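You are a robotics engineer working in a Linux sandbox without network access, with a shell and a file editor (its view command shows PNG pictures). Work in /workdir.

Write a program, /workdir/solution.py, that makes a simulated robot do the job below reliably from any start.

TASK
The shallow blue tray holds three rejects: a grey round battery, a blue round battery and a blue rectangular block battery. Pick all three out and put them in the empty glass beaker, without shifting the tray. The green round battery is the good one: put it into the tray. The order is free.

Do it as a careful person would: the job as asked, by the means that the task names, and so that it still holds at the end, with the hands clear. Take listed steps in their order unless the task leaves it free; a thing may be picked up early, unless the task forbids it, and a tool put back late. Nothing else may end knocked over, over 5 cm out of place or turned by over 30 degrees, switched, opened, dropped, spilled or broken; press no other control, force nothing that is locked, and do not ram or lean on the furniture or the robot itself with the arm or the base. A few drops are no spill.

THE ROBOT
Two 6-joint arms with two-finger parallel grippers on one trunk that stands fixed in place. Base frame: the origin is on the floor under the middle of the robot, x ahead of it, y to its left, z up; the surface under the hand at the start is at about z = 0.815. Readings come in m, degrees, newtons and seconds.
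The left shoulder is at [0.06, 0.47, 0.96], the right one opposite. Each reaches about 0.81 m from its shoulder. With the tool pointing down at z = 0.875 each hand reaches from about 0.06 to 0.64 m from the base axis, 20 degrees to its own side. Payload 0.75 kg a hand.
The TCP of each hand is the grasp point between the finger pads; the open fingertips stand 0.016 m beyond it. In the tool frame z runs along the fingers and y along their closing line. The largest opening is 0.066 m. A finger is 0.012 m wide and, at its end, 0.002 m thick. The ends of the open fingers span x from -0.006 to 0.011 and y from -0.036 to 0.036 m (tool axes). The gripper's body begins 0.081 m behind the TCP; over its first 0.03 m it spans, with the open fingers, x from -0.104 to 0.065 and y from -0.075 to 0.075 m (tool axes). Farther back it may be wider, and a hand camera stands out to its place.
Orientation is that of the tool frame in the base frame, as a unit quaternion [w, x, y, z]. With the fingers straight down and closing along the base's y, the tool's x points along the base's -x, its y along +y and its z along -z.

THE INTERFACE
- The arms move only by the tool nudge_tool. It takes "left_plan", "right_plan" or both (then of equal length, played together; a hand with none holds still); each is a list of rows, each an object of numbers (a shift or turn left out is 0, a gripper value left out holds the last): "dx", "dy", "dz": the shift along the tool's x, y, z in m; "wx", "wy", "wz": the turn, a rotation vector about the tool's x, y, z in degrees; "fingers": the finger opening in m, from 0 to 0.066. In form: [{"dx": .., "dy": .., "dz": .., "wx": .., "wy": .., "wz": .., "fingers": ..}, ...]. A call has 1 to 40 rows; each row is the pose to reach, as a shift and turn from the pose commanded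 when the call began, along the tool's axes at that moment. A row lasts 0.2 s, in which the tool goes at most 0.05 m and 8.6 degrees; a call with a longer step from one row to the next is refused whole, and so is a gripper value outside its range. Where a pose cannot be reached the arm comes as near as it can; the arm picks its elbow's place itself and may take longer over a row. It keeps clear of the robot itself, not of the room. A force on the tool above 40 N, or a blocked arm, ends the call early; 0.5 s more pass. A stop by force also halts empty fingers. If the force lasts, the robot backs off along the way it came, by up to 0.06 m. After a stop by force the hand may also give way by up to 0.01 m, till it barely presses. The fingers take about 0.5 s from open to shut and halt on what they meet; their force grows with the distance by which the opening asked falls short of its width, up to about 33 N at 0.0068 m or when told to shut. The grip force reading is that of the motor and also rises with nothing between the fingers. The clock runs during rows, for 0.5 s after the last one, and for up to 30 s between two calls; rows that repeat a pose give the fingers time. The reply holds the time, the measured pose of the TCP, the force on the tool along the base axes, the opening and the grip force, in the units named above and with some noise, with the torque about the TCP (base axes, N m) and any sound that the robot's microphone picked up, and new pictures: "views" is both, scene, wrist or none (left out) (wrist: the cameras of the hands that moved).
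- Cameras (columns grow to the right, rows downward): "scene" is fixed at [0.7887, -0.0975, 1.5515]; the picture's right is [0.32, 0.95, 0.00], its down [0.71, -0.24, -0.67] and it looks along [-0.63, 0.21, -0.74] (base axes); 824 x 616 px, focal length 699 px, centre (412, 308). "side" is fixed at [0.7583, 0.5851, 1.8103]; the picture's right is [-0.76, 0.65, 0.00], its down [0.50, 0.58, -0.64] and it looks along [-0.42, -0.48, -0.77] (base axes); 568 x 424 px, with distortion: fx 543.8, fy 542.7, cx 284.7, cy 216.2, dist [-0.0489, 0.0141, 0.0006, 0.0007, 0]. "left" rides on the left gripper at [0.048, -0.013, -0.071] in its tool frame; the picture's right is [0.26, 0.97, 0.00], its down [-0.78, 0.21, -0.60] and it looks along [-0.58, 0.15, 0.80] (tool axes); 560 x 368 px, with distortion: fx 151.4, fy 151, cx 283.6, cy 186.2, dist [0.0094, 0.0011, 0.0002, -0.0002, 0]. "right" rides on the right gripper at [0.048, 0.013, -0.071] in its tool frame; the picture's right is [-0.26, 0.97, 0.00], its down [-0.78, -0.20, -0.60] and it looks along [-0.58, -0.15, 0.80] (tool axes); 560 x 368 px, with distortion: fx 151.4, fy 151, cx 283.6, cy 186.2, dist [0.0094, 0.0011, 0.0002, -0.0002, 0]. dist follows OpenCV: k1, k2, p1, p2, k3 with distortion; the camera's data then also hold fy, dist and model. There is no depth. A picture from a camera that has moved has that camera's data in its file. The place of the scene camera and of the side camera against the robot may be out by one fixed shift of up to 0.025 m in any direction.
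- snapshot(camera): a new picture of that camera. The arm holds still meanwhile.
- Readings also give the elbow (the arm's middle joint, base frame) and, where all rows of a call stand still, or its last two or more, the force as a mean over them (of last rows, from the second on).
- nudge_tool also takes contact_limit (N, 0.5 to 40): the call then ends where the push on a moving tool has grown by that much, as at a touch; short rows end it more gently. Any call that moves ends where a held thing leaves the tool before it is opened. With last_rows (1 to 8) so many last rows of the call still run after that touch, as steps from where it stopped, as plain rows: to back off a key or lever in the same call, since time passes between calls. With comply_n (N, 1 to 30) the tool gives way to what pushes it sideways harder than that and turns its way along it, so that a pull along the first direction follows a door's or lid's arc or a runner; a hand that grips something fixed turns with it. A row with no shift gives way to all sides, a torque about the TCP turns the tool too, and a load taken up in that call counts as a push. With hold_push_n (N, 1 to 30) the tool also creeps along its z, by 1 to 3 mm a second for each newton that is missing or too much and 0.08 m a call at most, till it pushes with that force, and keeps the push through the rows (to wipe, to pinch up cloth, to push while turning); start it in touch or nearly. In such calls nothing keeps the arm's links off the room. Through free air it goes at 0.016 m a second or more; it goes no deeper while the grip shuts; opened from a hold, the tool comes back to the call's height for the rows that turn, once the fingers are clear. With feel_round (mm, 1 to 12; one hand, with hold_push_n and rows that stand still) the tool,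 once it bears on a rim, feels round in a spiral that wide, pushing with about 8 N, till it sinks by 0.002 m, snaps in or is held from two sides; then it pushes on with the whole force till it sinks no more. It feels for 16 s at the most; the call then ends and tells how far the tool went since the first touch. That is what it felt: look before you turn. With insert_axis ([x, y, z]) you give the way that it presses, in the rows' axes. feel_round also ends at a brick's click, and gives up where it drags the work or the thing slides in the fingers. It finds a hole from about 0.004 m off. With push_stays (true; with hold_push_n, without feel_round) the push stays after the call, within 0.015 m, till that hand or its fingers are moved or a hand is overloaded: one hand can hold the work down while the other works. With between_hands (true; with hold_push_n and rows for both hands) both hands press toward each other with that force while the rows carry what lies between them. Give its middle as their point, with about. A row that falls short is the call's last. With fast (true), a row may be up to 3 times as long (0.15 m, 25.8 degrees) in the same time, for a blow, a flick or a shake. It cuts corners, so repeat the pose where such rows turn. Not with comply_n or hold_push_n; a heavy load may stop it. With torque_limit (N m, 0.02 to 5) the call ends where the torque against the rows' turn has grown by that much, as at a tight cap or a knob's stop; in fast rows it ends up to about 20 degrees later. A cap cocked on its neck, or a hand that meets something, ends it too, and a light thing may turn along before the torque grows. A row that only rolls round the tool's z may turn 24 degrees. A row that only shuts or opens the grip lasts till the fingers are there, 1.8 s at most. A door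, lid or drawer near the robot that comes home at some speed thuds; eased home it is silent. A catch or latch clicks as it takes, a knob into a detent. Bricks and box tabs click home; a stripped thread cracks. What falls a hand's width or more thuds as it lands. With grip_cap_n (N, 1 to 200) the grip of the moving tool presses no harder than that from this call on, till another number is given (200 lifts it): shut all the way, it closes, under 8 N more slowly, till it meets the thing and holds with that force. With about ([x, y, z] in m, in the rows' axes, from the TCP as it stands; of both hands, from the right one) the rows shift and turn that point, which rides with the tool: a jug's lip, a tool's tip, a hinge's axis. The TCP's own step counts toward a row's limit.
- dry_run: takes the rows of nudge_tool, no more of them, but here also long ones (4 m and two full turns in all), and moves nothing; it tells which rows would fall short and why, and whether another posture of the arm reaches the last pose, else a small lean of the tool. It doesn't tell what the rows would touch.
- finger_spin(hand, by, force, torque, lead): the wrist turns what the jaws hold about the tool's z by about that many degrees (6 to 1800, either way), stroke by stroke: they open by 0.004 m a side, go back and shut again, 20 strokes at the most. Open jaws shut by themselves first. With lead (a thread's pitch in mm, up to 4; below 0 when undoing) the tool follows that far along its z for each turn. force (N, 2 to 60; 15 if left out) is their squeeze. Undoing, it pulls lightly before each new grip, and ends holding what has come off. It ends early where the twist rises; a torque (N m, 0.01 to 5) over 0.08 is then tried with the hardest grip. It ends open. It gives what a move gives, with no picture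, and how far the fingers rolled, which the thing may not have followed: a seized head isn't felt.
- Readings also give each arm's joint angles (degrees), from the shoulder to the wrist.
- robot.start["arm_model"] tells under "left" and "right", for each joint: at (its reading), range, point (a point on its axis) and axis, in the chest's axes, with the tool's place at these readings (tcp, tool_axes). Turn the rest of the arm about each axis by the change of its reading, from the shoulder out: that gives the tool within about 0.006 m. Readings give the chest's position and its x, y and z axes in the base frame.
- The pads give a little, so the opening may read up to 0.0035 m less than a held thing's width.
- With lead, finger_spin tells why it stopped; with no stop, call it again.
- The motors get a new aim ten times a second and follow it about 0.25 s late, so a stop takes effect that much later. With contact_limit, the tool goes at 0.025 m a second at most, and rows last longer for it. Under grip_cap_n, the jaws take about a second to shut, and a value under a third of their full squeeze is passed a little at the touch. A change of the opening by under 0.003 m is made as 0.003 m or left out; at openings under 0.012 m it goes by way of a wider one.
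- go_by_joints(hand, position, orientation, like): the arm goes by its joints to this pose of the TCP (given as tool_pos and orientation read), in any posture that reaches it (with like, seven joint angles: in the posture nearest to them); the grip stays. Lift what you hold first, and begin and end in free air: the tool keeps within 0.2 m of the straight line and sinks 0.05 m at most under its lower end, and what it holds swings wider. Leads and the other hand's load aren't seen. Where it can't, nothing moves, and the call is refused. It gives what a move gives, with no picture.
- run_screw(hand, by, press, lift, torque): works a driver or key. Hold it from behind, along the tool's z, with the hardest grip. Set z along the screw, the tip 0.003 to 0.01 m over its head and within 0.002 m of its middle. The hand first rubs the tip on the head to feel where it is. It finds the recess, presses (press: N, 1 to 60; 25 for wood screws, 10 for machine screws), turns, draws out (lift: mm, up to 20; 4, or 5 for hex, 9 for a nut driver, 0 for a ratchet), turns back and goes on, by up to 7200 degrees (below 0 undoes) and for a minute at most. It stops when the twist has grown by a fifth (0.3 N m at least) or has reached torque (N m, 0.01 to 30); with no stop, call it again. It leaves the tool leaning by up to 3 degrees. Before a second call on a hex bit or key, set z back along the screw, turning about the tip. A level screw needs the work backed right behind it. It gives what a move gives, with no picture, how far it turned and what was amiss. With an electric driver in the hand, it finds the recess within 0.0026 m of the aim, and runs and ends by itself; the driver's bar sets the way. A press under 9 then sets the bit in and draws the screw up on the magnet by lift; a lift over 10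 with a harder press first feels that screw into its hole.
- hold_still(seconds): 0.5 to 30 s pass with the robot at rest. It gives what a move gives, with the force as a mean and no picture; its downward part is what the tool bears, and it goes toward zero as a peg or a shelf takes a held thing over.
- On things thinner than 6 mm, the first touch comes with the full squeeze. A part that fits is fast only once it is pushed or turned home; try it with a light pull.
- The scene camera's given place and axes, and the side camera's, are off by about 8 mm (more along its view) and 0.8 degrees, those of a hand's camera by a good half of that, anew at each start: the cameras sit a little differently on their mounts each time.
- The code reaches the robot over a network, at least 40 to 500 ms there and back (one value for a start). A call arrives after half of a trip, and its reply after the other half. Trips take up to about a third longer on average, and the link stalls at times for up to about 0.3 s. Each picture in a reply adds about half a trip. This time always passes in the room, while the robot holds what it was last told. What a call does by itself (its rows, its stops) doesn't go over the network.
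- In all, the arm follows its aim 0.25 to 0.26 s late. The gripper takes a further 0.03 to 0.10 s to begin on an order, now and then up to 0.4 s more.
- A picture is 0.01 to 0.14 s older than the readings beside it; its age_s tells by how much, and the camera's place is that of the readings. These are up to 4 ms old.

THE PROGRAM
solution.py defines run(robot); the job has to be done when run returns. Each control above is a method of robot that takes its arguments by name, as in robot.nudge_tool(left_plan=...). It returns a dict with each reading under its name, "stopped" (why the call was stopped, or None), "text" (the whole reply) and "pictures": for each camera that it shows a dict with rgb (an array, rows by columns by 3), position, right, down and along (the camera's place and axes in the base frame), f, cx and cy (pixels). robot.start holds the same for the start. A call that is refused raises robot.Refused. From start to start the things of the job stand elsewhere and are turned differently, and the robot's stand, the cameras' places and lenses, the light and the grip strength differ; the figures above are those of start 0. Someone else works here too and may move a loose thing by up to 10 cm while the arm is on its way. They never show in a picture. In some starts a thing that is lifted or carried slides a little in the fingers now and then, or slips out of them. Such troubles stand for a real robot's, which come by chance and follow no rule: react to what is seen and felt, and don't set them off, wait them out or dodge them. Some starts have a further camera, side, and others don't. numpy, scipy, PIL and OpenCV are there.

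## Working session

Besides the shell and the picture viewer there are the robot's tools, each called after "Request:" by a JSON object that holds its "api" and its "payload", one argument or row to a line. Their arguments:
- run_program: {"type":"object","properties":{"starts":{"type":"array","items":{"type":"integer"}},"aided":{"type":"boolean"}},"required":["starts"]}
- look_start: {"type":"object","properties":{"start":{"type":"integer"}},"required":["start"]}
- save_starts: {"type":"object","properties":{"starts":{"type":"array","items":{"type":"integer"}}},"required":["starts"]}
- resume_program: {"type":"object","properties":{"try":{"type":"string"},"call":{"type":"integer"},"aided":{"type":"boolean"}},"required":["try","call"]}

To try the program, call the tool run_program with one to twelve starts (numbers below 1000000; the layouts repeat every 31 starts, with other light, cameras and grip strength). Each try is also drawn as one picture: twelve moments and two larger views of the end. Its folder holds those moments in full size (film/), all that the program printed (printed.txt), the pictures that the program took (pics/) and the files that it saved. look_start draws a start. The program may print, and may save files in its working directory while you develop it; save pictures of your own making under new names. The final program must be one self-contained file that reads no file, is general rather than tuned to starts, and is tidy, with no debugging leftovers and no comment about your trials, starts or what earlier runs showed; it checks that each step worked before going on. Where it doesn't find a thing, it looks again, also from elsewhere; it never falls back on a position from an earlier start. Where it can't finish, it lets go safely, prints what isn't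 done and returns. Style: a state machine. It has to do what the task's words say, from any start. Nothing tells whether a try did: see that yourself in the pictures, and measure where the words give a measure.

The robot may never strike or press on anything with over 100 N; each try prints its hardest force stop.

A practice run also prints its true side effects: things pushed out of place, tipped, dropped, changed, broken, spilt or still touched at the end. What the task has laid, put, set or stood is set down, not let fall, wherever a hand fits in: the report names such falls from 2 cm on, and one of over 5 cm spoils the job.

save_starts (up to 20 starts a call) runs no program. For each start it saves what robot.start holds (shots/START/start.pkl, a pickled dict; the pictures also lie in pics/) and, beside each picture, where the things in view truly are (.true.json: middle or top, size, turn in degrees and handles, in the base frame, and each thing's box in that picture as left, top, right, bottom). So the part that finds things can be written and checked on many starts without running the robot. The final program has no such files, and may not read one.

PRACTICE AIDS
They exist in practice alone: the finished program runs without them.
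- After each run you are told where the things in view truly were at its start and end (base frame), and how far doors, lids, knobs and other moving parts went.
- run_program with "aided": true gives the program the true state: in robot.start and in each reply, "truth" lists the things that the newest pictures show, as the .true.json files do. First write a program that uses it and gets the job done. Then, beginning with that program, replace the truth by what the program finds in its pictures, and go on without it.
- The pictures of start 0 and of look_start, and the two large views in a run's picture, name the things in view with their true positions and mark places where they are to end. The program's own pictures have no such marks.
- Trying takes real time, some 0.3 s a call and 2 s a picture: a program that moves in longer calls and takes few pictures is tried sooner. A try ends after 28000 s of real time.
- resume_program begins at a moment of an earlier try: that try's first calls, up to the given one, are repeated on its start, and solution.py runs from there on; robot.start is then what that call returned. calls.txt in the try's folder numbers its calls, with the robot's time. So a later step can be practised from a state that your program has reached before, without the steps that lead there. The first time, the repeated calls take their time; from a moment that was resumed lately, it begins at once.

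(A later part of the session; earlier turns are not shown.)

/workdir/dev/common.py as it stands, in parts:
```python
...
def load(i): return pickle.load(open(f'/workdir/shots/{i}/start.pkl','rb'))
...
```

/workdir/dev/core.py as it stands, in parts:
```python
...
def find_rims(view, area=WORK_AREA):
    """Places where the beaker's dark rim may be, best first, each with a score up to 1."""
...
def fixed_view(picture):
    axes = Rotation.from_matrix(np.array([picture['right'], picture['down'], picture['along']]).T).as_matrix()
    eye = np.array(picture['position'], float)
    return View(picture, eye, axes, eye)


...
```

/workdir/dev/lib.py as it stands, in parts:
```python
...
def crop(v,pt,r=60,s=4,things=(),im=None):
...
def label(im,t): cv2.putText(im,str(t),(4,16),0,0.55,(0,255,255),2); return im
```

Request:
{"api": "run_program", "payload": {
  "starts": [124,125,126,127,128,129,130,131,132,133,134,135]
}}

```text
start 124: the program ran to its end; ended at 265 s after 136 calls; force stops 0; side effects: none; picture: runs/031_start124/film.png
truly, at the start (base frame, m): block battery middle [0.499, 0.137, 0.843], turned 0.0 degrees; lab beaker middle [0.385, 0.142, 0.862], turned 156.0 degrees; rechargeable battery middle [0.49, 0.066, 0.826], turned 0.0 degrees; rechargeable battery middle [0.49, 0.098, 0.826], turned 0.0 degrees; rechargeable battery middle [0.297, -0.14, 0.822], turned -19.0 degrees; battery tray top [0.49, 0.1, 0.818], turned -90.0 degrees; battery tray middle [0.49, 0.1, 0.824], turned -90.0 degrees; tester spring contact middle [0.571, 0.207, 0.841], slid to -0.0 (shut 0.0, open 0.004); cross screwdriver middle [0.55, -0.13, 0.83], turned -84.0 degrees; battery tester middle [0.62, 0.2, 0.829], turned -98.0 degrees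; test key middle [0.642, 0.197, 0.844], slid to -0.0 (shut 0.0, open 0.002)
truly, at the end (base frame, m): block battery middle [0.39, 0.134, 0.843], turned -22.0 degrees; lab beaker middle [0.382, 0.145, 0.862], turned 157.0 degrees; rechargeable battery middle [0.364, 0.134, 0.843], turned -57.0 degrees; rechargeable battery middle [0.382, 0.155, 0.826], turned 157.0 degrees; rechargeable battery middle [0.49, 0.101, 0.826], turned -119.0 degrees; battery tray top [0.49, 0.099, 0.818], turned -90.0 degrees; spray bottle trigger middle [0.64, -0.423, 1.04], turned to -0.0 degrees (shut 0.0, open 20.0); music kit middle [0.359, -0.684, 0.827], turned -90.0 degrees; kitchen scale tare button middle [0.564, 0.515, 0.834], slid to -0.0 (shut 0.0, open 0.002); plywood offcut middle [0.57, 0.46, 0.818], turned -40.0 degrees; spray bottle middle [0.627, -0.389, 0.95], turned 110.0 degrees; tester spring contact middle [0.571, 0.207, 0.841], slid to -0.0 (shut 0.0, open 0.004)
truly, parts that move: tester spring contact slides from 0 (shut) to 4 (open) mm: -0 at the start, -0 to -0 on the way, -0 at the end; test key slides from 0 (shut) to 2 (open) mm: -0 at the start, -0 to -0 on the way, -0 at the end; kitchen scale tare button slides from 0 (shut) to 2 (open) mm: -0 at the start, -0 to -0 on the way, -0 at the end; spray bottle trigger turns from 0 (shut) to 20 (open) degrees: -0 at the start, -0 to -0 on the way, -0 at the end; right spring contact slides from 0 (shut) to 4 (open) mm: -0 at the start, -0 to -0 on the way, -0 at the end; left spring contact slides from 0 (shut) to 4 (open) mm: -0 at the start, -0 to -0 on the way, -0 at the end; charger switch turns from -12 (shut) to 12 (open) degrees: -12 at the start, -12 to -12 on the way, -12 at the end
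Done: the three rejects are in the beaker and the green battery is in the tray.

start 125: the program ran to its end; ended at 275 s after 141 calls; force stops 0; side effects: none; picture: runs/031_start125/film.png
truly, at the start (base frame, m): block battery middle [0.449, -0.013, 0.843], turned 0.0 degrees; lab beaker middle [0.26, -0.09, 0.862], turned -29.0 degrees; rechargeable battery middle [0.44, -0.084, 0.826], turned 0.0 degrees; rechargeable battery middle [0.44, -0.052, 0.826], turned 0.0 degrees; rechargeable battery middle [0.322, -0.188, 0.822], turned -10.0 degrees; battery tray top [0.44, -0.05, 0.818], turned -90.0 degrees; cross screwdriver middle [0.5, -0.28, 0.83], turned -84.0 degrees; battery tray middle [0.44, -0.05, 0.824], turned -90.0 degrees; tester spring contact middle [0.521, 0.057, 0.841], slid to -0.0 (shut 0.0, open 0.004); failed print middle [0.61, -0.18, 0.823], turned -90.0 degrees; printed gear middle [0.62, -0.25, 0.826], turned -90.0 degrees; battery tester middle [0.57, 0.05, 0.829], turned -98.0 degrees; test key middle [0.592, 0.047, 0.844], slid to -0.0 (shut 0.0, open 0.002); spray bottle trigger middle [0.59, -0.573, 1.04], turned to -0.0 degrees (shut 0.0, open 20.0); spray bottle middle [0.577, -0.539, 0.95], turned 110.0 degrees; soldered prototype board middle [0.64, -0.38, 0.821], turned -76.0 degrees
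truly, at the end (base frame, m): block battery middle [0.26, -0.108, 0.843], turned 96.0 degrees; lab beaker middle [0.258, -0.096, 0.862], turned -31.0 degrees; rechargeable battery middle [0.258, -0.101, 0.874], turned -48.0 degrees; rechargeable battery middle [0.265, -0.077, 0.844], turned 172.0 degrees; rechargeable battery middle [0.442, -0.049, 0.826], turned 148.0 degrees; battery tray top [0.44, -0.051, 0.818], turned -90.0 degrees; spray bottle trigger middle [0.59, -0.573, 1.04], turned to -0.0 degrees (shut 0.0, open 20.0); kitchen scale tare button middle [0.514, 0.365, 0.834], slid to -0.0 (shut 0.0, open 0.002); spray bottle middle [0.577, -0.539, 0.95], turned 110.0 degrees; plywood offcut middle [0.52, 0.31, 0.818], turned -40.0 degrees; cross screwdriver middle [0.5, -0.28, 0.83], turned -84.0 degrees; kitchen scale middle [0.6, 0.42, 0.824], turned -90.0 degrees
truly, parts that move: tester spring contact slides from 0 (shut) to 4 (open) mm: -0 at the start, -0 to -0 on the way, -0 at the end; test key slides from 0 (shut) to 2 (open) mm: -0 at the start, -0 to -0 on the way, -0 at the end; spray bottle trigger turns from 0 (shut) to 20 (open) degrees: -0 at the start, -0 to -0 on the way, -0 at the end; kitchen scale tare button slides from 0 (shut) to 2 (open) mm: -0 at the start, -0 to -0 on the way, -0 at the end; charger switch turns from -12 (shut) to 12 (open) degrees: -12 at the start, -12 to -12 on the way, -12 at the end; right spring contact slides from 0 (shut) to 4 (open) mm: -0 at the start, -0 to -0 on the way, -0 at the end; left spring contact slides from 0 (shut) to 4 (open) mm: -0 at the start, -0 to -0 on the way, -0 at the end
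Setback: the green battery is no longer where it was
Done: the three rejects are in the beaker and the green battery is in the tray.

start 126: the program ran to its end; ended at 292 s after 132 calls; force stops 0; side effects: none; picture: runs/031_start126/film.png
truly, at the start (base frame, m): block battery middle [0.599, 0.037, 0.843], turned 0.0 degrees; lab beaker middle [0.46, 0.101, 0.862], turned -103.0 degrees; rechargeable battery middle [0.59, -0.034, 0.826], turned 0.0 degrees; rechargeable battery middle [0.59, -0.002, 0.826], turned 0.0 degrees; rechargeable battery middle [0.514, -0.226, 0.822], turned -114.0 degrees; battery tray top [0.59, 0.0, 0.818], turned -90.0 degrees; battery tray middle [0.59, 0.0, 0.824], turned -90.0 degrees
truly, at the end (base frame, m): block battery middle [0.471, 0.096, 0.832], turned 127.0 degrees; lab beaker middle [0.459, 0.095, 0.862], turned -103.0 degrees; rechargeable battery middle [0.441, 0.092, 0.856], turned -160.0 degrees; rechargeable battery middle [0.455, 0.092, 0.826], turned 110.0 degrees; rechargeable battery middle [0.581, -0.015, 0.826], turned -135.0 degrees; battery tray top [0.589, -0.002, 0.818], turned -90.0 degrees
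truly, parts that move: tester spring contact slides from 0 (shut) to 4 (open) mm: -0 at the start, -0 to -0 on the way, -0 at the end; test key slides from 0 (shut) to 2 (open) mm: -0 at the start, -0 to -0 on the way, -0 at the end; right spring contact slides from 0 (shut) to 4 (open) mm: -0 at the start, -0 to -0 on the way, -0 at the end; left spring contact slides from 0 (shut) to 4 (open) mm: -0 at the start, -0 to -0 on the way, -0 at the end; kitchen scale tare button slides from 0 (shut) to 2 (open) mm: -0 at the start, -0 to -0 on the way, -0 at the end; charger switch turns from -12 (shut) to 12 (open) degrees: -12 at the start, -12 to -12 on the way, -12 at the end; spray bottle trigger turns from 0 (shut) to 20 (open) degrees: -0 at the start, -0 to -0 on the way, -0 at the end
Done: the three rejects are in the beaker and the green battery is in the tray.

start 127: the program ran to its end; ended at 246 s after 132 calls; force stops 0; side effects: none; picture: runs/031_start127/film.png
truly, at the start (base frame, m): block battery middle [0.449, -0.013, 0.843], turned 0.0 degrees; lab beaker middle [0.251, -0.088, 0.862], turned 150.0 degrees; rechargeable battery middle [0.44, -0.084, 0.826], turned 0.0 degrees; rechargeable battery middle [0.44, -0.052, 0.826], turned 0.0 degrees; rechargeable battery middle [0.353, -0.248, 0.822], turned -118.0 degrees; battery tray top [0.44, -0.05, 0.818], turned -90.0 degrees; cross screwdriver middle [0.5, -0.28, 0.83], turned -84.0 degrees; battery tray middle [0.44, -0.05, 0.824], turned -90.0 degrees; tester spring contact middle [0.521, 0.057, 0.841], slid to -0.0 (shut 0.0, open 0.004); spray bottle middle [0.577, -0.539, 0.95], turned 110.0 degrees; printed gear middle [0.62, -0.25, 0.826], turned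 -90.0 degrees; failed print middle [0.61, -0.18, 0.823], turned -90.0 degrees; soldered prototype board middle [0.64, -0.38, 0.821], turned -76.0 degrees; battery tester middle [0.57, 0.05, 0.829], turned -98.0 degrees; test key middle [0.592, 0.047, 0.844], slid to -0.0 (shut 0.0, open 0.002); plywood offcut middle [0.52, 0.31, 0.818], turned -40.0 degrees
truly, at the end (base frame, m): block battery middle [0.252, -0.102, 0.843], turned 45.0 degrees; lab beaker middle [0.248, -0.089, 0.862], turned 147.0 degrees; rechargeable battery middle [0.243, -0.082, 0.84], turned 11.0 degrees; rechargeable battery middle [0.243, -0.079, 0.826], turned 33.0 degrees; rechargeable battery middle [0.44, -0.048, 0.826], turned -137.0 degrees; battery tray top [0.44, -0.051, 0.818], turned -90.0 degrees; kitchen scale tare button middle [0.514, 0.365, 0.834], slid to -0.0 (shut 0.0, open 0.002); spray bottle trigger middle [0.59, -0.573, 1.04], turned to -0.0 degrees (shut 0.0, open 20.0); spray bottle middle [0.577, -0.539, 0.95], turned 110.0 degrees; plywood offcut middle [0.52, 0.31, 0.818], turned -40.0 degrees; cross screwdriver middle [0.5, -0.28, 0.83], turned -84.0 degrees; kitchen scale middle [0.6, 0.42, 0.824], turned -90.0 degrees
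truly, parts that move: tester spring contact slides from 0 (shut) to 4 (open) mm: -0 at the start, -0 to -0 on the way, -0 at the end; test key slides from 0 (shut) to 2 (open) mm: -0 at the start, -0 to -0 on the way, -0 at the end; kitchen scale tare button slides from 0 (shut) to 2 (open) mm: -0 at the start, -0 to -0 on the way, -0 at the end; spray bottle trigger turns from 0 (shut) to 20 (open) degrees: -0 at the start, -0 to -0 on the way, -0 at the end; charger switch turns from -12 (shut) to 12 (open) degrees: -12 at the start, -12 to -12 on the way, -12 at the end; right spring contact slides from 0 (shut) to 4 (open) mm: -0 at the start, -0 to -0 on the way, -0 at the end; left spring contact slides from 0 (shut) to 4 (open) mm: -0 at the start, -0 to -0 on the way, -0 at the end
Done: the three rejects are in the beaker and the green battery is in the tray.

start 128: the program ran to its end; ended at 244 s after 118 calls; force stops 0; side effects: none; picture: runs/031_start128/film.png
truly, at the start (base frame, m): block battery middle [0.499, -0.013, 0.843], turned 0.0 degrees; lab beaker middle [0.327, -0.148, 0.862], turned -175.0 degrees; rechargeable battery middle [0.49, -0.084, 0.826], turned 0.0 degrees; rechargeable battery middle [0.49, -0.052, 0.826], turned 0.0 degrees; rechargeable battery middle [0.457, -0.263, 0.822], turned 114.0 degrees; battery tray top [0.49, -0.05, 0.818], turned -90.0 degrees; battery tray middle [0.49, -0.05, 0.824], turned -90.0 degrees; cross screwdriver middle [0.55, -0.28, 0.83], turned -84.0 degrees; battery tester middle [0.62, 0.05, 0.829], turned -98.0 degrees; test key middle [0.642, 0.047, 0.844], slid to -0.0 (shut 0.0, open 0.002); failed print middle [0.66, -0.18, 0.823], turned -90.0 degrees
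truly, at the end (base frame, m): block battery middle [0.311, -0.158, 0.843], turned 65.0 degrees; lab beaker middle [0.326, -0.148, 0.862], turned -174.0 degrees; rechargeable battery middle [0.332, -0.149, 0.844], turned -74.0 degrees; rechargeable battery middle [0.34, -0.162, 0.844], turned -44.0 degrees; rechargeable battery middle [0.49, -0.051, 0.826], turned 48.0 degrees; battery tray top [0.49, -0.051, 0.818], turned -90.0 degrees; kitchen scale tare button middle [0.564, 0.365, 0.834], slid to -0.0 (shut 0.0, open 0.002); spray bottle trigger middle [0.64, -0.573, 1.04], turned to -0.0 degrees (shut 0.0, open 20.0); plywood offcut middle [0.57, 0.31, 0.818], turned -40.0 degrees; spray bottle middle [0.627, -0.539, 0.95], turned 110.0 degrees; cross screwdriver middle [0.55, -0.28, 0.83], turned -84.0 degrees
truly, parts that move: test key slides from 0 (shut) to 2 (open) mm: -0 at the start, -0 to -0 on the way, -0 at the end; kitchen scale tare button slides from 0 (shut) to 2 (open) mm: -0 at the start, -0 to -0 on the way, -0 at the end; spray bottle trigger turns from 0 (shut) to 20 (open) degrees: -0 at the start, -0 to -0 on the way, -0 at the end; tester spring contact slides from 0 (shut) to 4 (open) mm: -0 at the start, -0 to -0 on the way, -0 at the end; right spring contact slides from 0 (shut) to 4 (open) mm: -0 at the start, -0 to -0 on the way, -0 at the end; left spring contact slides from 0 (shut) to 4 (open) mm: -0 at the start, -0 to -0 on the way, -0 at the end; charger switch turns from -12 (shut) to 12 (open) degrees: -12 at the start, -12 to -12 on the way, -12 at the end
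Done: the three rejects are in the beaker and the green battery is in the tray.

start 129: the program ran to its end; ended at 328 s after 167 calls; force stops 0; side effects: none; picture: runs/031_start129/film.png
truly, at the start (base frame, m): block battery middle [0.499, 0.137, 0.843], turned 0.0 degrees; lab beaker middle [0.377, 0.224, 0.862], turned 28.0 degrees; rechargeable battery middle [0.49, 0.066, 0.826], turned 0.0 degrees; rechargeable battery middle [0.49, 0.098, 0.826], turned 0.0 degrees; rechargeable battery middle [0.473, -0.07, 0.822], turned -39.0 degrees; battery tray top [0.49, 0.1, 0.818], turned -90.0 degrees; tester spring contact middle [0.571, 0.207, 0.841], slid to -0.0 (shut 0.0, open 0.004); battery tray middle [0.49, 0.1, 0.824], turned -90.0 degrees; cross screwdriver middle [0.55, -0.13, 0.83], turned -84.0 degrees; battery tester middle [0.62, 0.2, 0.829], turned -98.0 degrees; test key middle [0.642, 0.197, 0.844], slid to -0.0 (shut 0.0, open 0.002); plywood offcut middle [0.57, 0.46, 0.818], turned -40.0 degrees; right spring contact middle [0.661, 0.332, 0.841], slid to -0.0 (shut 0.0, open 0.004); left spring contact middle [0.661, 0.368, 0.841], slid to -0.0 (shut 0.0, open 0.004); kitchen scale tare button middle [0.564, 0.515, 0.834], slid to -0.0 (shut 0.0, open 0.002)
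truly, at the end (base frame, m): block battery middle [0.375, 0.218, 0.843], turned -28.0 degrees; lab beaker middle [0.375, 0.227, 0.862], turned 33.0 degrees; rechargeable battery middle [0.487, 0.099, 0.826], turned -63.0 degrees; battery tray top [0.49, 0.098, 0.818], turned -90.0 degrees; spray bottle trigger middle [0.64, -0.423, 1.04], turned to -0.0 degrees (shut 0.0, open 20.0); music kit middle [0.359, -0.684, 0.827], turned -90.0 degrees; kitchen scale tare button middle [0.564, 0.515, 0.834], slid to -0.0 (shut 0.0, open 0.002); spray bottle middle [0.627, -0.389, 0.95], turned 110.0 degrees; plywood offcut middle [0.57, 0.46, 0.818], turned -40.0 degrees; tester spring contact middle [0.571, 0.207, 0.841], slid to -0.0 (shut 0.0, open 0.004)
truly, parts that move: tester spring contact slides from 0 (shut) to 4 (open) mm: -0 at the start, -0 to -0 on the way, -0 at the end; test key slides from 0 (shut) to 2 (open) mm: -0 at the start, -0 to -0 on the way, -0 at the end; right spring contact slides from 0 (shut) to 4 (open) mm: -0 at the start, -0 to -0 on the way, -0 at the end; left spring contact slides from 0 (shut) to 4 (open) mm: -0 at the start, -0 to -0 on the way, -0 at the end; kitchen scale tare button slides from 0 (shut) to 2 (open) mm: -0 at the start, -0 to -0 on the way, -0 at the end; spray bottle trigger turns from 0 (shut) to 20 (open) degrees: -0 at the start, -0 to -0 on the way, -0 at the end; charger switch turns from -12 (shut) to 12 (open) degrees: -12 at the start, -12 to -12 on the way, -12 at the end
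Setback: carry was cut short: stopped in row 7 (left hand): the held thing left the tool; the commanded pose is now the measured one
Setback: carry was cut short: stopped in row 7 (left hand): the held thing left the tool; the commanded pose is now the measured one
Done: the three rejects are in the beaker and the green battery is in the tray.

start 130: the program ran to its end; ended at 283 s after 130 calls; force stops 0; side effects: none; picture: runs/031_start130/film.png
truly, at the start (base frame, m): block battery middle [0.499, 0.087, 0.843], turned 0.0 degrees; lab beaker middle [0.373, 0.141, 0.862], turned 92.0 degrees; rechargeable battery middle [0.49, 0.016, 0.826], turned 0.0 degrees; rechargeable battery middle [0.49, 0.048, 0.826], turned 0.0 degrees; rechargeable battery middle [0.278, -0.037, 0.822], turned -99.0 degrees; battery tray top [0.49, 0.05, 0.818], turned -90.0 degrees; battery tray middle [0.49, 0.05, 0.824], turned -90.0 degrees; tester spring contact middle [0.571, 0.157, 0.841], slid to -0.0 (shut 0.0, open 0.004); cross screwdriver middle [0.55, -0.18, 0.83], turned -84.0 degrees; battery tester middle [0.62, 0.15, 0.829], turned -98.0 degrees; test key middle [0.642, 0.147, 0.844], slid to -0.0 (shut 0.0, open 0.002); plywood offcut middle [0.57, 0.41, 0.818], turned -40.0 degrees; right spring contact middle [0.661, 0.282, 0.841], slid to -0.0 (shut 0.0, open 0.004)
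truly, at the end (base frame, m): lab beaker middle [0.37, 0.148, 0.862], turned 92.0 degrees; rechargeable battery middle [0.362, 0.159, 0.847], turned 42.0 degrees; rechargeable battery middle [0.374, 0.148, 0.843], turned 62.0 degrees; rechargeable battery middle [0.493, 0.052, 0.826], turned -41.0 degrees; battery tray top [0.49, 0.05, 0.818], turned -90.0 degrees; spray bottle trigger middle [0.64, -0.473, 1.04], turned to -0.0 degrees (shut 0.0, open 20.0); kitchen scale tare button middle [0.564, 0.465, 0.834], slid to -0.0 (shut 0.0, open 0.002); plywood offcut middle [0.57, 0.41, 0.818], turned -40.0 degrees; spray bottle middle [0.627, -0.439, 0.95], turned 110.0 degrees; music kit middle [0.359, -0.734, 0.827], turned -90.0 degrees
truly, parts that move: tester spring contact slides from 0 (shut) to 4 (open) mm: -0 at the start, -0 to -0 on the way, -0 at the end; test key slides from 0 (shut) to 2 (open) mm: -0 at the start, -0 to -0 on the way, -0 at the end; right spring contact slides from 0 (shut) to 4 (open) mm: -0 at the start, -0 to -0 on the way, -0 at the end; kitchen scale tare button slides from 0 (shut) to 2 (open) mm: -0 at the start, -0 to -0 on the way, -0 at the end; spray bottle trigger turns from 0 (shut) to 20 (open) degrees: -0 at the start, -0 to -0 on the way, -0 at the end; left spring contact slides from 0 (shut) to 4 (open) mm: -0 at the start, -0 to -0 on the way, -0 at the end; charger switch turns from -12 (shut) to 12 (open) degrees: -12 at the start, -12 to -12 on the way, -12 at the end
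Setback: the green battery is no longer where it was
Done: the three rejects are in the beaker and the green battery is in the tray.

start 131: the program ran to its end; ended at 265 s after 121 calls; force stops 0; side effects: none; picture: runs/031_start131/film.png
truly, at the start (base frame, m): block battery middle [0.499, 0.087, 0.843], turned 0.0 degrees; lab beaker middle [0.303, 0.124, 0.862], turned 172.0 degrees; rechargeable battery middle [0.49, 0.016, 0.826], turned 0.0 degrees; rechargeable battery middle [0.49, 0.048, 0.826], turned 0.0 degrees; rechargeable battery middle [0.352, -0.208, 0.822], turned -58.0 degrees; battery tray top [0.49, 0.05, 0.818], turned -90.0 degrees; battery tray middle [0.49, 0.05, 0.824], turned -90.0 degrees; cross screwdriver middle [0.55, -0.18, 0.83], turned -84.0 degrees
truly, at the end (base frame, m): block battery middle [0.297, 0.113, 0.843], turned -32.0 degrees; lab beaker middle [0.301, 0.129, 0.862], turned 174.0 degrees; rechargeable battery middle [0.303, 0.141, 0.834], turned -13.0 degrees; rechargeable battery middle [0.297, 0.132, 0.826], turned -32.0 degrees; rechargeable battery middle [0.491, 0.054, 0.826], turned -136.0 degrees; battery tray top [0.49, 0.052, 0.818], turned -90.0 degrees; spray bottle trigger middle [0.64, -0.473, 1.04], turned to -0.0 degrees (shut 0.0, open 20.0); kitchen scale tare button middle [0.564, 0.465, 0.834], slid to -0.0 (shut 0.0, open 0.002); spray bottle middle [0.627, -0.439, 0.95], turned 110.0 degrees; plywood offcut middle [0.57, 0.41, 0.818], turned -40.0 degrees; music kit middle [0.359, -0.734, 0.827], turned -90.0 degrees
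truly, parts that move: kitchen scale tare button slides from 0 (shut) to 2 (open) mm: -0 at the start, -0 to -0 on the way, -0 at the end; spray bottle trigger turns from 0 (shut) to 20 (open) degrees: -0 at the start, -0 to -0 on the way, -0 at the end; tester spring contact slides from 0 (shut) to 4 (open) mm: -0 at the start, -0 to -0 on the way, -0 at the end; charger switch turns from -12 (shut) to 12 (open) degrees: -12 at the start, -12 to -12 on the way, -12 at the end; test key slides from 0 (shut) to 2 (open) mm: -0 at the start, -0 to -0 on the way, -0 at the end; right spring contact slides from 0 (shut) to 4 (open) mm: -0 at the start, -0 to -0 on the way, -0 at the end; left spring contact slides from 0 (shut) to 4 (open) mm: -0 at the start, -0 to -0 on the way, -0 at the end
Done: the three rejects are in the beaker and the green battery is in the tray.

start 132: the program ran to its end; ended at 246 s after 118 calls; force stops 0; side effects: none; picture: runs/031_start132/film.png
truly, at the start (base frame, m): block battery middle [0.499, 0.137, 0.843], turned 0.0 degrees; lab beaker middle [0.368, 0.211, 0.862], turned 16.0 degrees; rechargeable battery middle [0.49, 0.066, 0.826], turned 0.0 degrees; rechargeable battery middle [0.49, 0.098, 0.826], turned 0.0 degrees; rechargeable battery middle [0.344, 0.003, 0.822], turned 88.0 degrees; battery tray top [0.49, 0.1, 0.818], turned -90.0 degrees; tester spring contact middle [0.571, 0.207, 0.841], slid to -0.0 (shut 0.0, open 0.004); plywood offcut middle [0.57, 0.46, 0.818], turned -40.0 degrees; kitchen scale tare button middle [0.564, 0.515, 0.834], slid to -0.0 (shut 0.0, open 0.002); left spring contact middle [0.661, 0.368, 0.841], slid to -0.0 (shut 0.0, open 0.004); right spring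 contact middle [0.661, 0.332, 0.841], slid to -0.0 (shut 0.0, open 0.004); battery tester middle [0.62, 0.2, 0.829], turned -98.0 degrees; test key middle [0.642, 0.197, 0.844], slid to -0.0 (shut 0.0, open 0.002); cross screwdriver middle [0.55, -0.13, 0.83], turned -84.0 degrees; battery tray middle [0.49, 0.1, 0.824], turned -90.0 degrees; battery charger middle [0.71, 0.35, 0.829], turned -90.0 degrees
truly, at the end (base frame, m): block battery middle [0.368, 0.2, 0.843], turned -16.0 degrees; lab beaker middle [0.364, 0.216, 0.862], turned 19.0 degrees; rechargeable battery middle [0.485, 0.1, 0.826], turned 89.0 degrees; battery tray top [0.49, 0.101, 0.818], turned -90.0 degrees; spray bottle trigger middle [0.64, -0.423, 1.04], turned to -0.0 degrees (shut 0.0, open 20.0); music kit middle [0.359, -0.684, 0.827], turned -90.0 degrees; spray bottle middle [0.627, -0.389, 0.95], turned 110.0 degrees; kitchen scale tare button middle [0.564, 0.515, 0.834], slid to -0.0 (shut 0.0, open 0.002); plywood offcut middle [0.57, 0.46, 0.818], turned -40.0 degrees; tester spring contact middle [0.571, 0.207, 0.841], slid to -0.0 (shut 0.0, open 0.004)
truly, parts that move: tester spring contact slides from 0 (shut) to 4 (open) mm: -0 at the start, -0 to -0 on the way, -0 at the end; kitchen scale tare button slides from 0 (shut) to 2 (open) mm: -0 at the start, -0 to -0 on the way, -0 at the end; left spring contact slides from 0 (shut) to 4 (open) mm: -0 at the start, -0 to -0 on the way, -0 at the end; right spring contact slides from 0 (shut) to 4 (open) mm: -0 at the start, -0 to -0 on the way, -0 at the end; test key slides from 0 (shut) to 2 (open) mm: -0 at the start, -0 to -0 on the way, -0 at the end; spray bottle trigger turns from 0 (shut) to 20 (open) degrees: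 -0 at the start, -0 to -0 on the way, -0 at the end; charger switch turns from -12 (shut) to 12 (open) degrees: -12 at the start, -12 to -12 on the way, -12 at the end
solution.py:1718: RuntimeWarning: invalid value encountered in arccos
  '' if _s.name not in ('CHOOSE', 'CARRY') or not j.plan else f'cost {j.plan.cost:.1f} lean {np.degrees(np.arccos(-j.plan.axes[2,2])):.0f} roll {np.degrees(np.arcsin(j.plan.axes[2,1])):.0f}',
Done: the three rejects are in the beaker and the green battery is in the tray.

start 133: the program ran to its end; ended at 356 s after 150 calls; force stops 0; side effects: none; picture: runs/031_start133/film.png
truly, at the start (base frame, m): block battery middle [0.549, 0.037, 0.843], turned 0.0 degrees; lab beaker middle [0.347, -0.022, 0.862], turned -120.0 degrees; rechargeable battery middle [0.54, -0.034, 0.826], turned 0.0 degrees; rechargeable battery middle [0.54, -0.002, 0.826], turned 0.0 degrees; rechargeable battery middle [0.395, -0.277, 0.822], turned 94.0 degrees; battery tray top [0.54, 0.0, 0.818], turned -90.0 degrees; battery tray middle [0.54, 0.0, 0.824], turned -90.0 degrees; tester spring contact middle [0.621, 0.107, 0.841], slid to -0.0 (shut 0.0, open 0.004); cross screwdriver middle [0.6, -0.23, 0.83], turned -84.0 degrees
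truly, at the end (base frame, m): block battery middle [0.353, -0.014, 0.832], turned -125.0 degrees; lab beaker middle [0.346, -0.021, 0.862], turned -120.0 degrees; rechargeable battery middle [0.345, -0.024, 0.866], turned 45.0 degrees; rechargeable battery middle [0.329, -0.039, 0.844], turned -148.0 degrees; rechargeable battery middle [0.525, -0.017, 0.826], turned 47.0 degrees; battery tray top [0.535, -0.001, 0.818], turned -93.0 degrees; kitchen scale tare button middle [0.614, 0.415, 0.834], slid to -0.0 (shut 0.0, open 0.002); spray bottle trigger middle [0.69, -0.523, 1.04], turned to -0.0 degrees (shut 0.0, open 20.0); spray bottle middle [0.677, -0.489, 0.95], turned 110.0 degrees; plywood offcut middle [0.62, 0.36, 0.818], turned -40.0 degrees
truly, parts that move: tester spring contact slides from 0 (shut) to 4 (open) mm: -0 at the start, -0 to -0 on the way, -0 at the end; kitchen scale tare button slides from 0 (shut) to 2 (open) mm: -0 at the start, -0 to -0 on the way, -0 at the end; spray bottle trigger turns from 0 (shut) to 20 (open) degrees: -0 at the start, -0 to -0 on the way, -0 at the end; test key slides from 0 (shut) to 2 (open) mm: -0 at the start, -0 to -0 on the way, -0 at the end; right spring contact slides from 0 (shut) to 4 (open) mm: -0 at the start, -0 to -0 on the way, -0 at the end; left spring contact slides from 0 (shut) to 4 (open) mm: -0 at the start, -0 to -0 on the way, -0 at the end
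Setback: carry was cut short: stopped in row 8 (right hand): the held thing left the tool; the commanded pose is now the measured one
Done: the three rejects are in the beaker and the green battery is in the tray.

start 134: the program ran to its end; ended at 290 s after 124 calls; force stops 0; side effects: none; picture: runs/031_start134/film.png
truly, at the start (base frame, m): block battery middle [0.499, -0.013, 0.843], turned 0.0 degrees; lab beaker middle [0.365, -0.009, 0.862], turned 97.0 degrees; rechargeable battery middle [0.49, -0.084, 0.826], turned 0.0 degrees; rechargeable battery middle [0.49, -0.052, 0.826], turned 0.0 degrees; rechargeable battery middle [0.332, -0.089, 0.822], turned 60.0 degrees; battery tray top [0.49, -0.05, 0.818], turned -90.0 degrees; battery tray middle [0.49, -0.05, 0.824], turned -90.0 degrees; cross screwdriver middle [0.55, -0.28, 0.83], turned -84.0 degrees; tester spring contact middle [0.571, 0.057, 0.841], slid to -0.0 (shut 0.0, open 0.004); battery tester middle [0.62, 0.05, 0.829], turned -98.0 degrees; test key middle [0.642, 0.047, 0.844], slid to -0.0 (shut 0.0, open 0.002); failed print middle [0.66, -0.18, 0.823], turned -90.0 degrees
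truly, at the end (base frame, m): block battery middle [0.367, -0.01, 0.832], turned -172.0 degrees; lab beaker middle [0.365, -0.008, 0.862], turned 97.0 degrees; rechargeable battery middle [0.373, 0.005, 0.855], turned -38.0 degrees; rechargeable battery middle [0.363, -0.016, 0.852], turned -18.0 degrees; rechargeable battery middle [0.489, -0.065, 0.826], turned 59.0 degrees; battery tray top [0.49, -0.052, 0.818], turned -90.0 degrees; kitchen scale tare button middle [0.564, 0.365, 0.834], slid to -0.0 (shut 0.0, open 0.002); spray bottle trigger middle [0.64, -0.573, 1.04], turned to -0.0 degrees (shut 0.0, open 20.0); plywood offcut middle [0.57, 0.31, 0.818], turned -40.0 degrees; spray bottle middle [0.627, -0.539, 0.95], turned 110.0 degrees; cross screwdriver middle [0.55, -0.28, 0.83], turned -84.0 degrees
truly, parts that move: tester spring contact slides from 0 (shut) to 4 (open) mm: -0 at the start, -0 to -0 on the way, -0 at the end; test key slides from 0 (shut) to 2 (open) mm: -0 at the start, -0 to -0 on the way, -0 at the end; kitchen scale tare button slides from 0 (shut) to 2 (open) mm: -0 at the start, -0 to -0 on the way, -0 at the end; spray bottle trigger turns from 0 (shut) to 20 (open) degrees: -0 at the start, -0 to -0 on the way, -0 at the end; right spring contact slides from 0 (shut) to 4 (open) mm: -0 at the start, -0 to -0 on the way, -0 at the end; left spring contact slides from 0 (shut) to 4 (open) mm: -0 at the start, -0 to -0 on the way, -0 at the end
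Done: the three rejects are in the beaker and the green battery is in the tray.

start 135: the program ran to its end; ended at 351 s after 170 calls; force stops 0; side effects: none; picture: runs/031_start135/film.png
truly, at the start (base frame, m): block battery middle [0.549, 0.137, 0.843], turned 0.0 degrees; lab beaker middle [0.369, 0.073, 0.862], turned -70.0 degrees; rechargeable battery middle [0.54, 0.066, 0.826], turned 0.0 degrees; rechargeable battery middle [0.54, 0.098, 0.826], turned 0.0 degrees; rechargeable battery middle [0.388, -0.046, 0.822], turned -95.0 degrees; battery tray top [0.54, 0.1, 0.818], turned -90.0 degrees; battery tray middle [0.54, 0.1, 0.824], turned -90.0 degrees; tester spring contact middle [0.621, 0.207, 0.841], slid to -0.0 (shut 0.0, open 0.004); cross screwdriver middle [0.6, -0.13, 0.83], turned -84.0 degrees
truly, at the end (base frame, m): block battery middle [0.375, 0.061, 0.843], turned -49.0 degrees; lab beaker middle [0.364, 0.075, 0.862], turned -66.0 degrees; rechargeable battery middle [0.363, 0.088, 0.837], turned 8.0 degrees; rechargeable battery middle [0.362, 0.076, 0.826], turned -139.0 degrees; rechargeable battery middle [0.529, 0.1, 0.826], turned -93.0 degrees; battery tray top [0.539, 0.099, 0.818], turned -90.0 degrees; music kit middle [0.409, -0.684, 0.827], turned -90.0 degrees; spray bottle trigger middle [0.69, -0.423, 1.04], turned to -0.0 degrees (shut 0.0, open 20.0); kitchen scale tare button middle [0.614, 0.515, 0.834], slid to -0.0 (shut 0.0, open 0.002); plywood offcut middle [0.62, 0.46, 0.818], turned -40.0 degrees; spray bottle middle [0.677, -0.389, 0.95], turned 110.0 degrees
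truly, parts that move: tester spring contact slides from 0 (shut) to 4 (open) mm: -0 at the start, -0 to -0 on the way, -0 at the end; kitchen scale tare button slides from 0 (shut) to 2 (open) mm: -0 at the start, -0 to -0 on the way, -0 at the end; spray bottle trigger turns from 0 (shut) to 20 (open) degrees: -0 at the start, -0 to -0 on the way, -0 at the end; test key slides from 0 (shut) to 2 (open) mm: -0 at the start, -0 to -0 on the way, -0 at the end; right spring contact slides from 0 (shut) to 4 (open) mm: -0 at the start, -0 to -0 on the way, -0 at the end; left spring contact slides from 0 (shut) to 4 (open) mm: -0 at the start, -0 to -0 on the way, -0 at the end; charger switch turns from -12 (shut) to 12 (open) degrees: -12 at the start, -12 to -12 on the way, -12 at the end
Setback: carry was cut short: stopped in row 4 (left hand): the held thing left the tool; the commanded pose is now the measured one
Setback: carry was cut short: stopped in row 7 (left hand): the held thing left the tool; the commanded pose is now the measured one
Done: the three rejects are in the beaker and the green battery is in the tray.
```

```bash
cd /workdir/dev; python rep.py 031 | cut -c1-170; for s in 129 133 135; do echo $s; grep -B7 "PRINT Setback: carry" /workdir/runs/031_start$s/trace.txt | grep -v "refine\|accept\|--" | cut -c1-130; done
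```

```text
031_start124 137 | l:block 1.7/0/0, l:blue 2.8/0/0, l:grey 2.3/12/0, l:green 3.7/30/-5 | drops 0.8/0 1.6/0 1.2/0 0.4/29
      stops 117:2.6
031_start125 142 | r:block 2.3/18/0, r:blue 2.0/0/0, r:grey 2.0/0/0, r:green 1.3/6/0, r:green 5.9/31/10 | drops 0.6/10 1.3/0 1.2/0 0.3/31
       [102] Setback: the green battery is no longer where it was
031_start126 133 | l:block 10.9/48/0, l:blue 11.1/37/-10, r:grey 10.7/36/-5, r:green 4.2/36/0 | drops 1.7/10 0.4/0 4.8/40 0.8/35
      stops restate@31 restate@57 restate@100
031_start127 133 | r:block 2.0/18/0, r:blue 2.0/6/0, r:grey 2.0/0/0, r:green 0.8/6/0 | drops 0.5/10 1.2/0 1.2/0 0.0/3
      stops 112:2.7
031_start128 119 | r:block 2.9/30/0, r:blue 2.5/18/0, r:grey 2.1/6/0, r:green 1.3/12/0 | drops 0.8/10 1.1/10 1.2/0 0.0/12
031_start129 168 | l:block 1.7/0/0, l:blue 2.0/6/0, l:grey 2.2/12/0, l:grey 2.1/6/0, l:grey 2.0/0/0, l:green 3.1/30/-5 | drops 0.5/0 1.2/10 1.2/0 0.1/29
      stops restate@79 restate@98 restate@156
       [77] Setback: carry was cut short: stopped in row 7 (left hand): the held thing left the tool; the commanded pose is now the measured one
       [96] Setback: carry was cut short: stopped in row 7 (left hand): the held thing left the tool; the commanded pose is now the measured one
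031_start130 131 | l:block 2.0/12/0, l:blue 2.2/12/0, l:grey 2.7/24/0, l:green 0.9/12/0, l:green 1.0/12/0 | drops 0.8/0 1.3/0 1.2/0 0.0/12
       [98] Setback: the green battery is no longer where it was
031_start131 122 | l:block 1.9/12/0, l:blue 2.2/12/0, l:grey 2.7/24/0, r:green 2.6/30/0 | drops 0.6/10 1.3/0 1.2/0 0.0/30
      stops restate@78
031_start132 119 | [13] == CHOOSE -> APPROACH left block battery t 33 w 0.0661 cost 1.7 lean nan roll 0 , l:blue 2.1/6/0, l:grey 2.2/12/0, l:green 0.8/0/0 | drops 0.8/0 1
031_start133 151 | l:block 3.4/36/0, r:blue 4.5/31/10, r:grey 3.5/30/5, r:grey 3.1/30/0, r:green 2.2/24/0 | drops 0.4/10 0.9/0 1.2/0 0.4/23
      stops restate@30 restate@83
       [82] Setback: carry was cut short: stopped in row 8 (right hand): the held thing left the tool; the commanded pose is now the measured one
031_start134 125 | r:block 4.4/30/0, r:blue 2.9/8/5, r:grey 2.4/6/0, r:green 0.9/12/0 | drops 1.4/10 1.3/10 1.3/10 0.3/8
031_start135 171 | l:block 2.1/12/0, l:blue 2.6/18/0, l:grey 2.8/24/0, l:grey 2.8/24/0, l:grey 3.5/19/-5, l:green 6.3/12/10 | drops 0.4/10 1.3/0 1.0/0 0.8/8
      stops restate@79 restate@103
       [77] Setback: carry was cut short: stopped in row 4 (left hand): the held thing left the tool; the commanded pose is now the measured one
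       [101] Setback: carry was cut short: stopped in row 7 (left hand): the held thing left the tool; the commanded pose is now the measured one
129
[67]   line_up True off [ 1.9 -3.3 10.4] lag [-0.2  -0.18 -0.88  0.35  0.2  -0.01] [0 1 1 1 0 0]
[72]   sink left 0.3 off [ 0.8 -2.3  0.3] lag [-2.2  -0.18] 
[72]   settled 0.3
[76]   lift lag [-0.04 -2.96 -0.71 -0.04 -0.06  0.12] () 
[76] == GRASP -> CARRY left grey battery t 133 w 0.0128  []
[77] PRINT Setback: carry was cut short: stopped in row 7 (left hand): the held thing left the tool; the commanded pose is now the
[89]   line_up True off [ 3.1 -3.4 12.4] lag [-0.01  0.1  -1.08 -0.3   0.57  0.29] [0 1 1 0 0 1]
[91]   sink left 0.1 off [ 0.6 -1.1  0.1] lag [-2.2  0.1] 
[91]   settled 0.1
[95]   lift lag [ 0.02 -3.12 -0.16 -0.2  -0.32  0.16] () 
[95] == GRASP -> CARRY left grey battery t 175 w 0.0128  []
[96] PRINT Setback: carry was cut short: stopped in row 7 (left hand): the held thing left the tool; the commanded pose is now the
133
[74]   line_up True off [-0.6  1.4  7.5] lag [-0.08 -0.16 -1.14 -0.23  0.09  0.29] [0 1 1 0 0 1]
[77]   sink left 0.9 off [-0.1  0.7  0.9] lag [-2.2  -0.16] 
[77]   settled 0.9
[81]   lift lag [-0.07 -3.26 -0.44 -0.14 -0.26 -0.06] () 
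[81] == GRASP -> CARRY right grey battery t 191 w 0.0125  []
[82] PRINT Setback: carry was cut short: stopped in row 8 (right hand): the held thing left the tool; the commanded pose is now th
135
[67]   line_up True off [ 0.8 -2.  10.2] lag [-0.01 -0.29 -1.16  0.1   0.32  0.05] [1 1 1 1 0 0]
[72]   sink left -0.1 off [ 0.3 -0.9 -0.1] lag [-2.2  -0.29] 
[72]   settled -0.1
[76]   lift lag [ 0.04 -3.06 -0.62  0.31  0.12  0.09] () 
[76] == GRASP -> CARRY left grey battery t 141 w 0.0126  []
[77] PRINT Setback: carry was cut short: stopped in row 4 (left hand): the held thing left the tool; the commanded pose is now the
[93]   line_up True off [ 2.4 -3.3 12.4] lag [ 0.03 -0.33 -0.5   0.43 -0.03 -0.3 ] [1 1 1 1 0 0]
[96]   sink left 0.4 off [ 1.7 -1.4  0.4] lag [-2.2  -0.33] 
[96]   settled 0.4
[100]   lift lag [ 0.03 -3.1  -0.37  0.12 -0.12 -0.09] () 
[100] == GRASP -> CARRY left grey battery t 189 w 0.0128  []
[101] PRINT Setback: carry was cut short: stopped in row 7 (left hand): the held thing left the tool; the commanded pose is now th
```

```bash
cd /workdir/dev; cat > t32.py <<'E'
# last look into the beaker of each run: python t32.py 031 [starts...]
from lib import *
import json,os
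from multiprocessing import Pool
def one(d):
    for f in sorted(glob.glob(d+'/pics/*_left.png')+glob.glob(d+'/pics/*_right.png'))[::-1]:
        j=json.load(open(f[:-4]+'.json')); j['rgb']=cv2.imread(f)[:,:,::-1]
        if j['position'][2]<1.03: continue
        v=C.fixed_view(j); e=v.eye
        b,s=C.find_rims(v,[(e[0]-0.07,e[0]+0.07),(e[1]-0.07,e[1]+0.07)])[0]
        if s>0.45:
            return label(crop(v,b.centre-[0,0,0.02],r=33,s=4),d.split('start')[1]+' '+os.path.basename(f)[:3])
    return np.zeros((264,264,3),np.uint8)
ds=sorted(sum((glob.glob(f'/workdir/runs/{a}*') for a in sys.argv[1:]),[]))
with Pool(2) as p: ims=p.map(one,ds)
while len(ims)%6: ims.append(ims[0]*0)
cv2.imwrite('/workdir/out/a.jpg',np.vstack([np.hstack(ims[i:i+6]) for i in range(0,len(ims),6)]))
E
python t32.py 027 031
```

```text
(no output)
```

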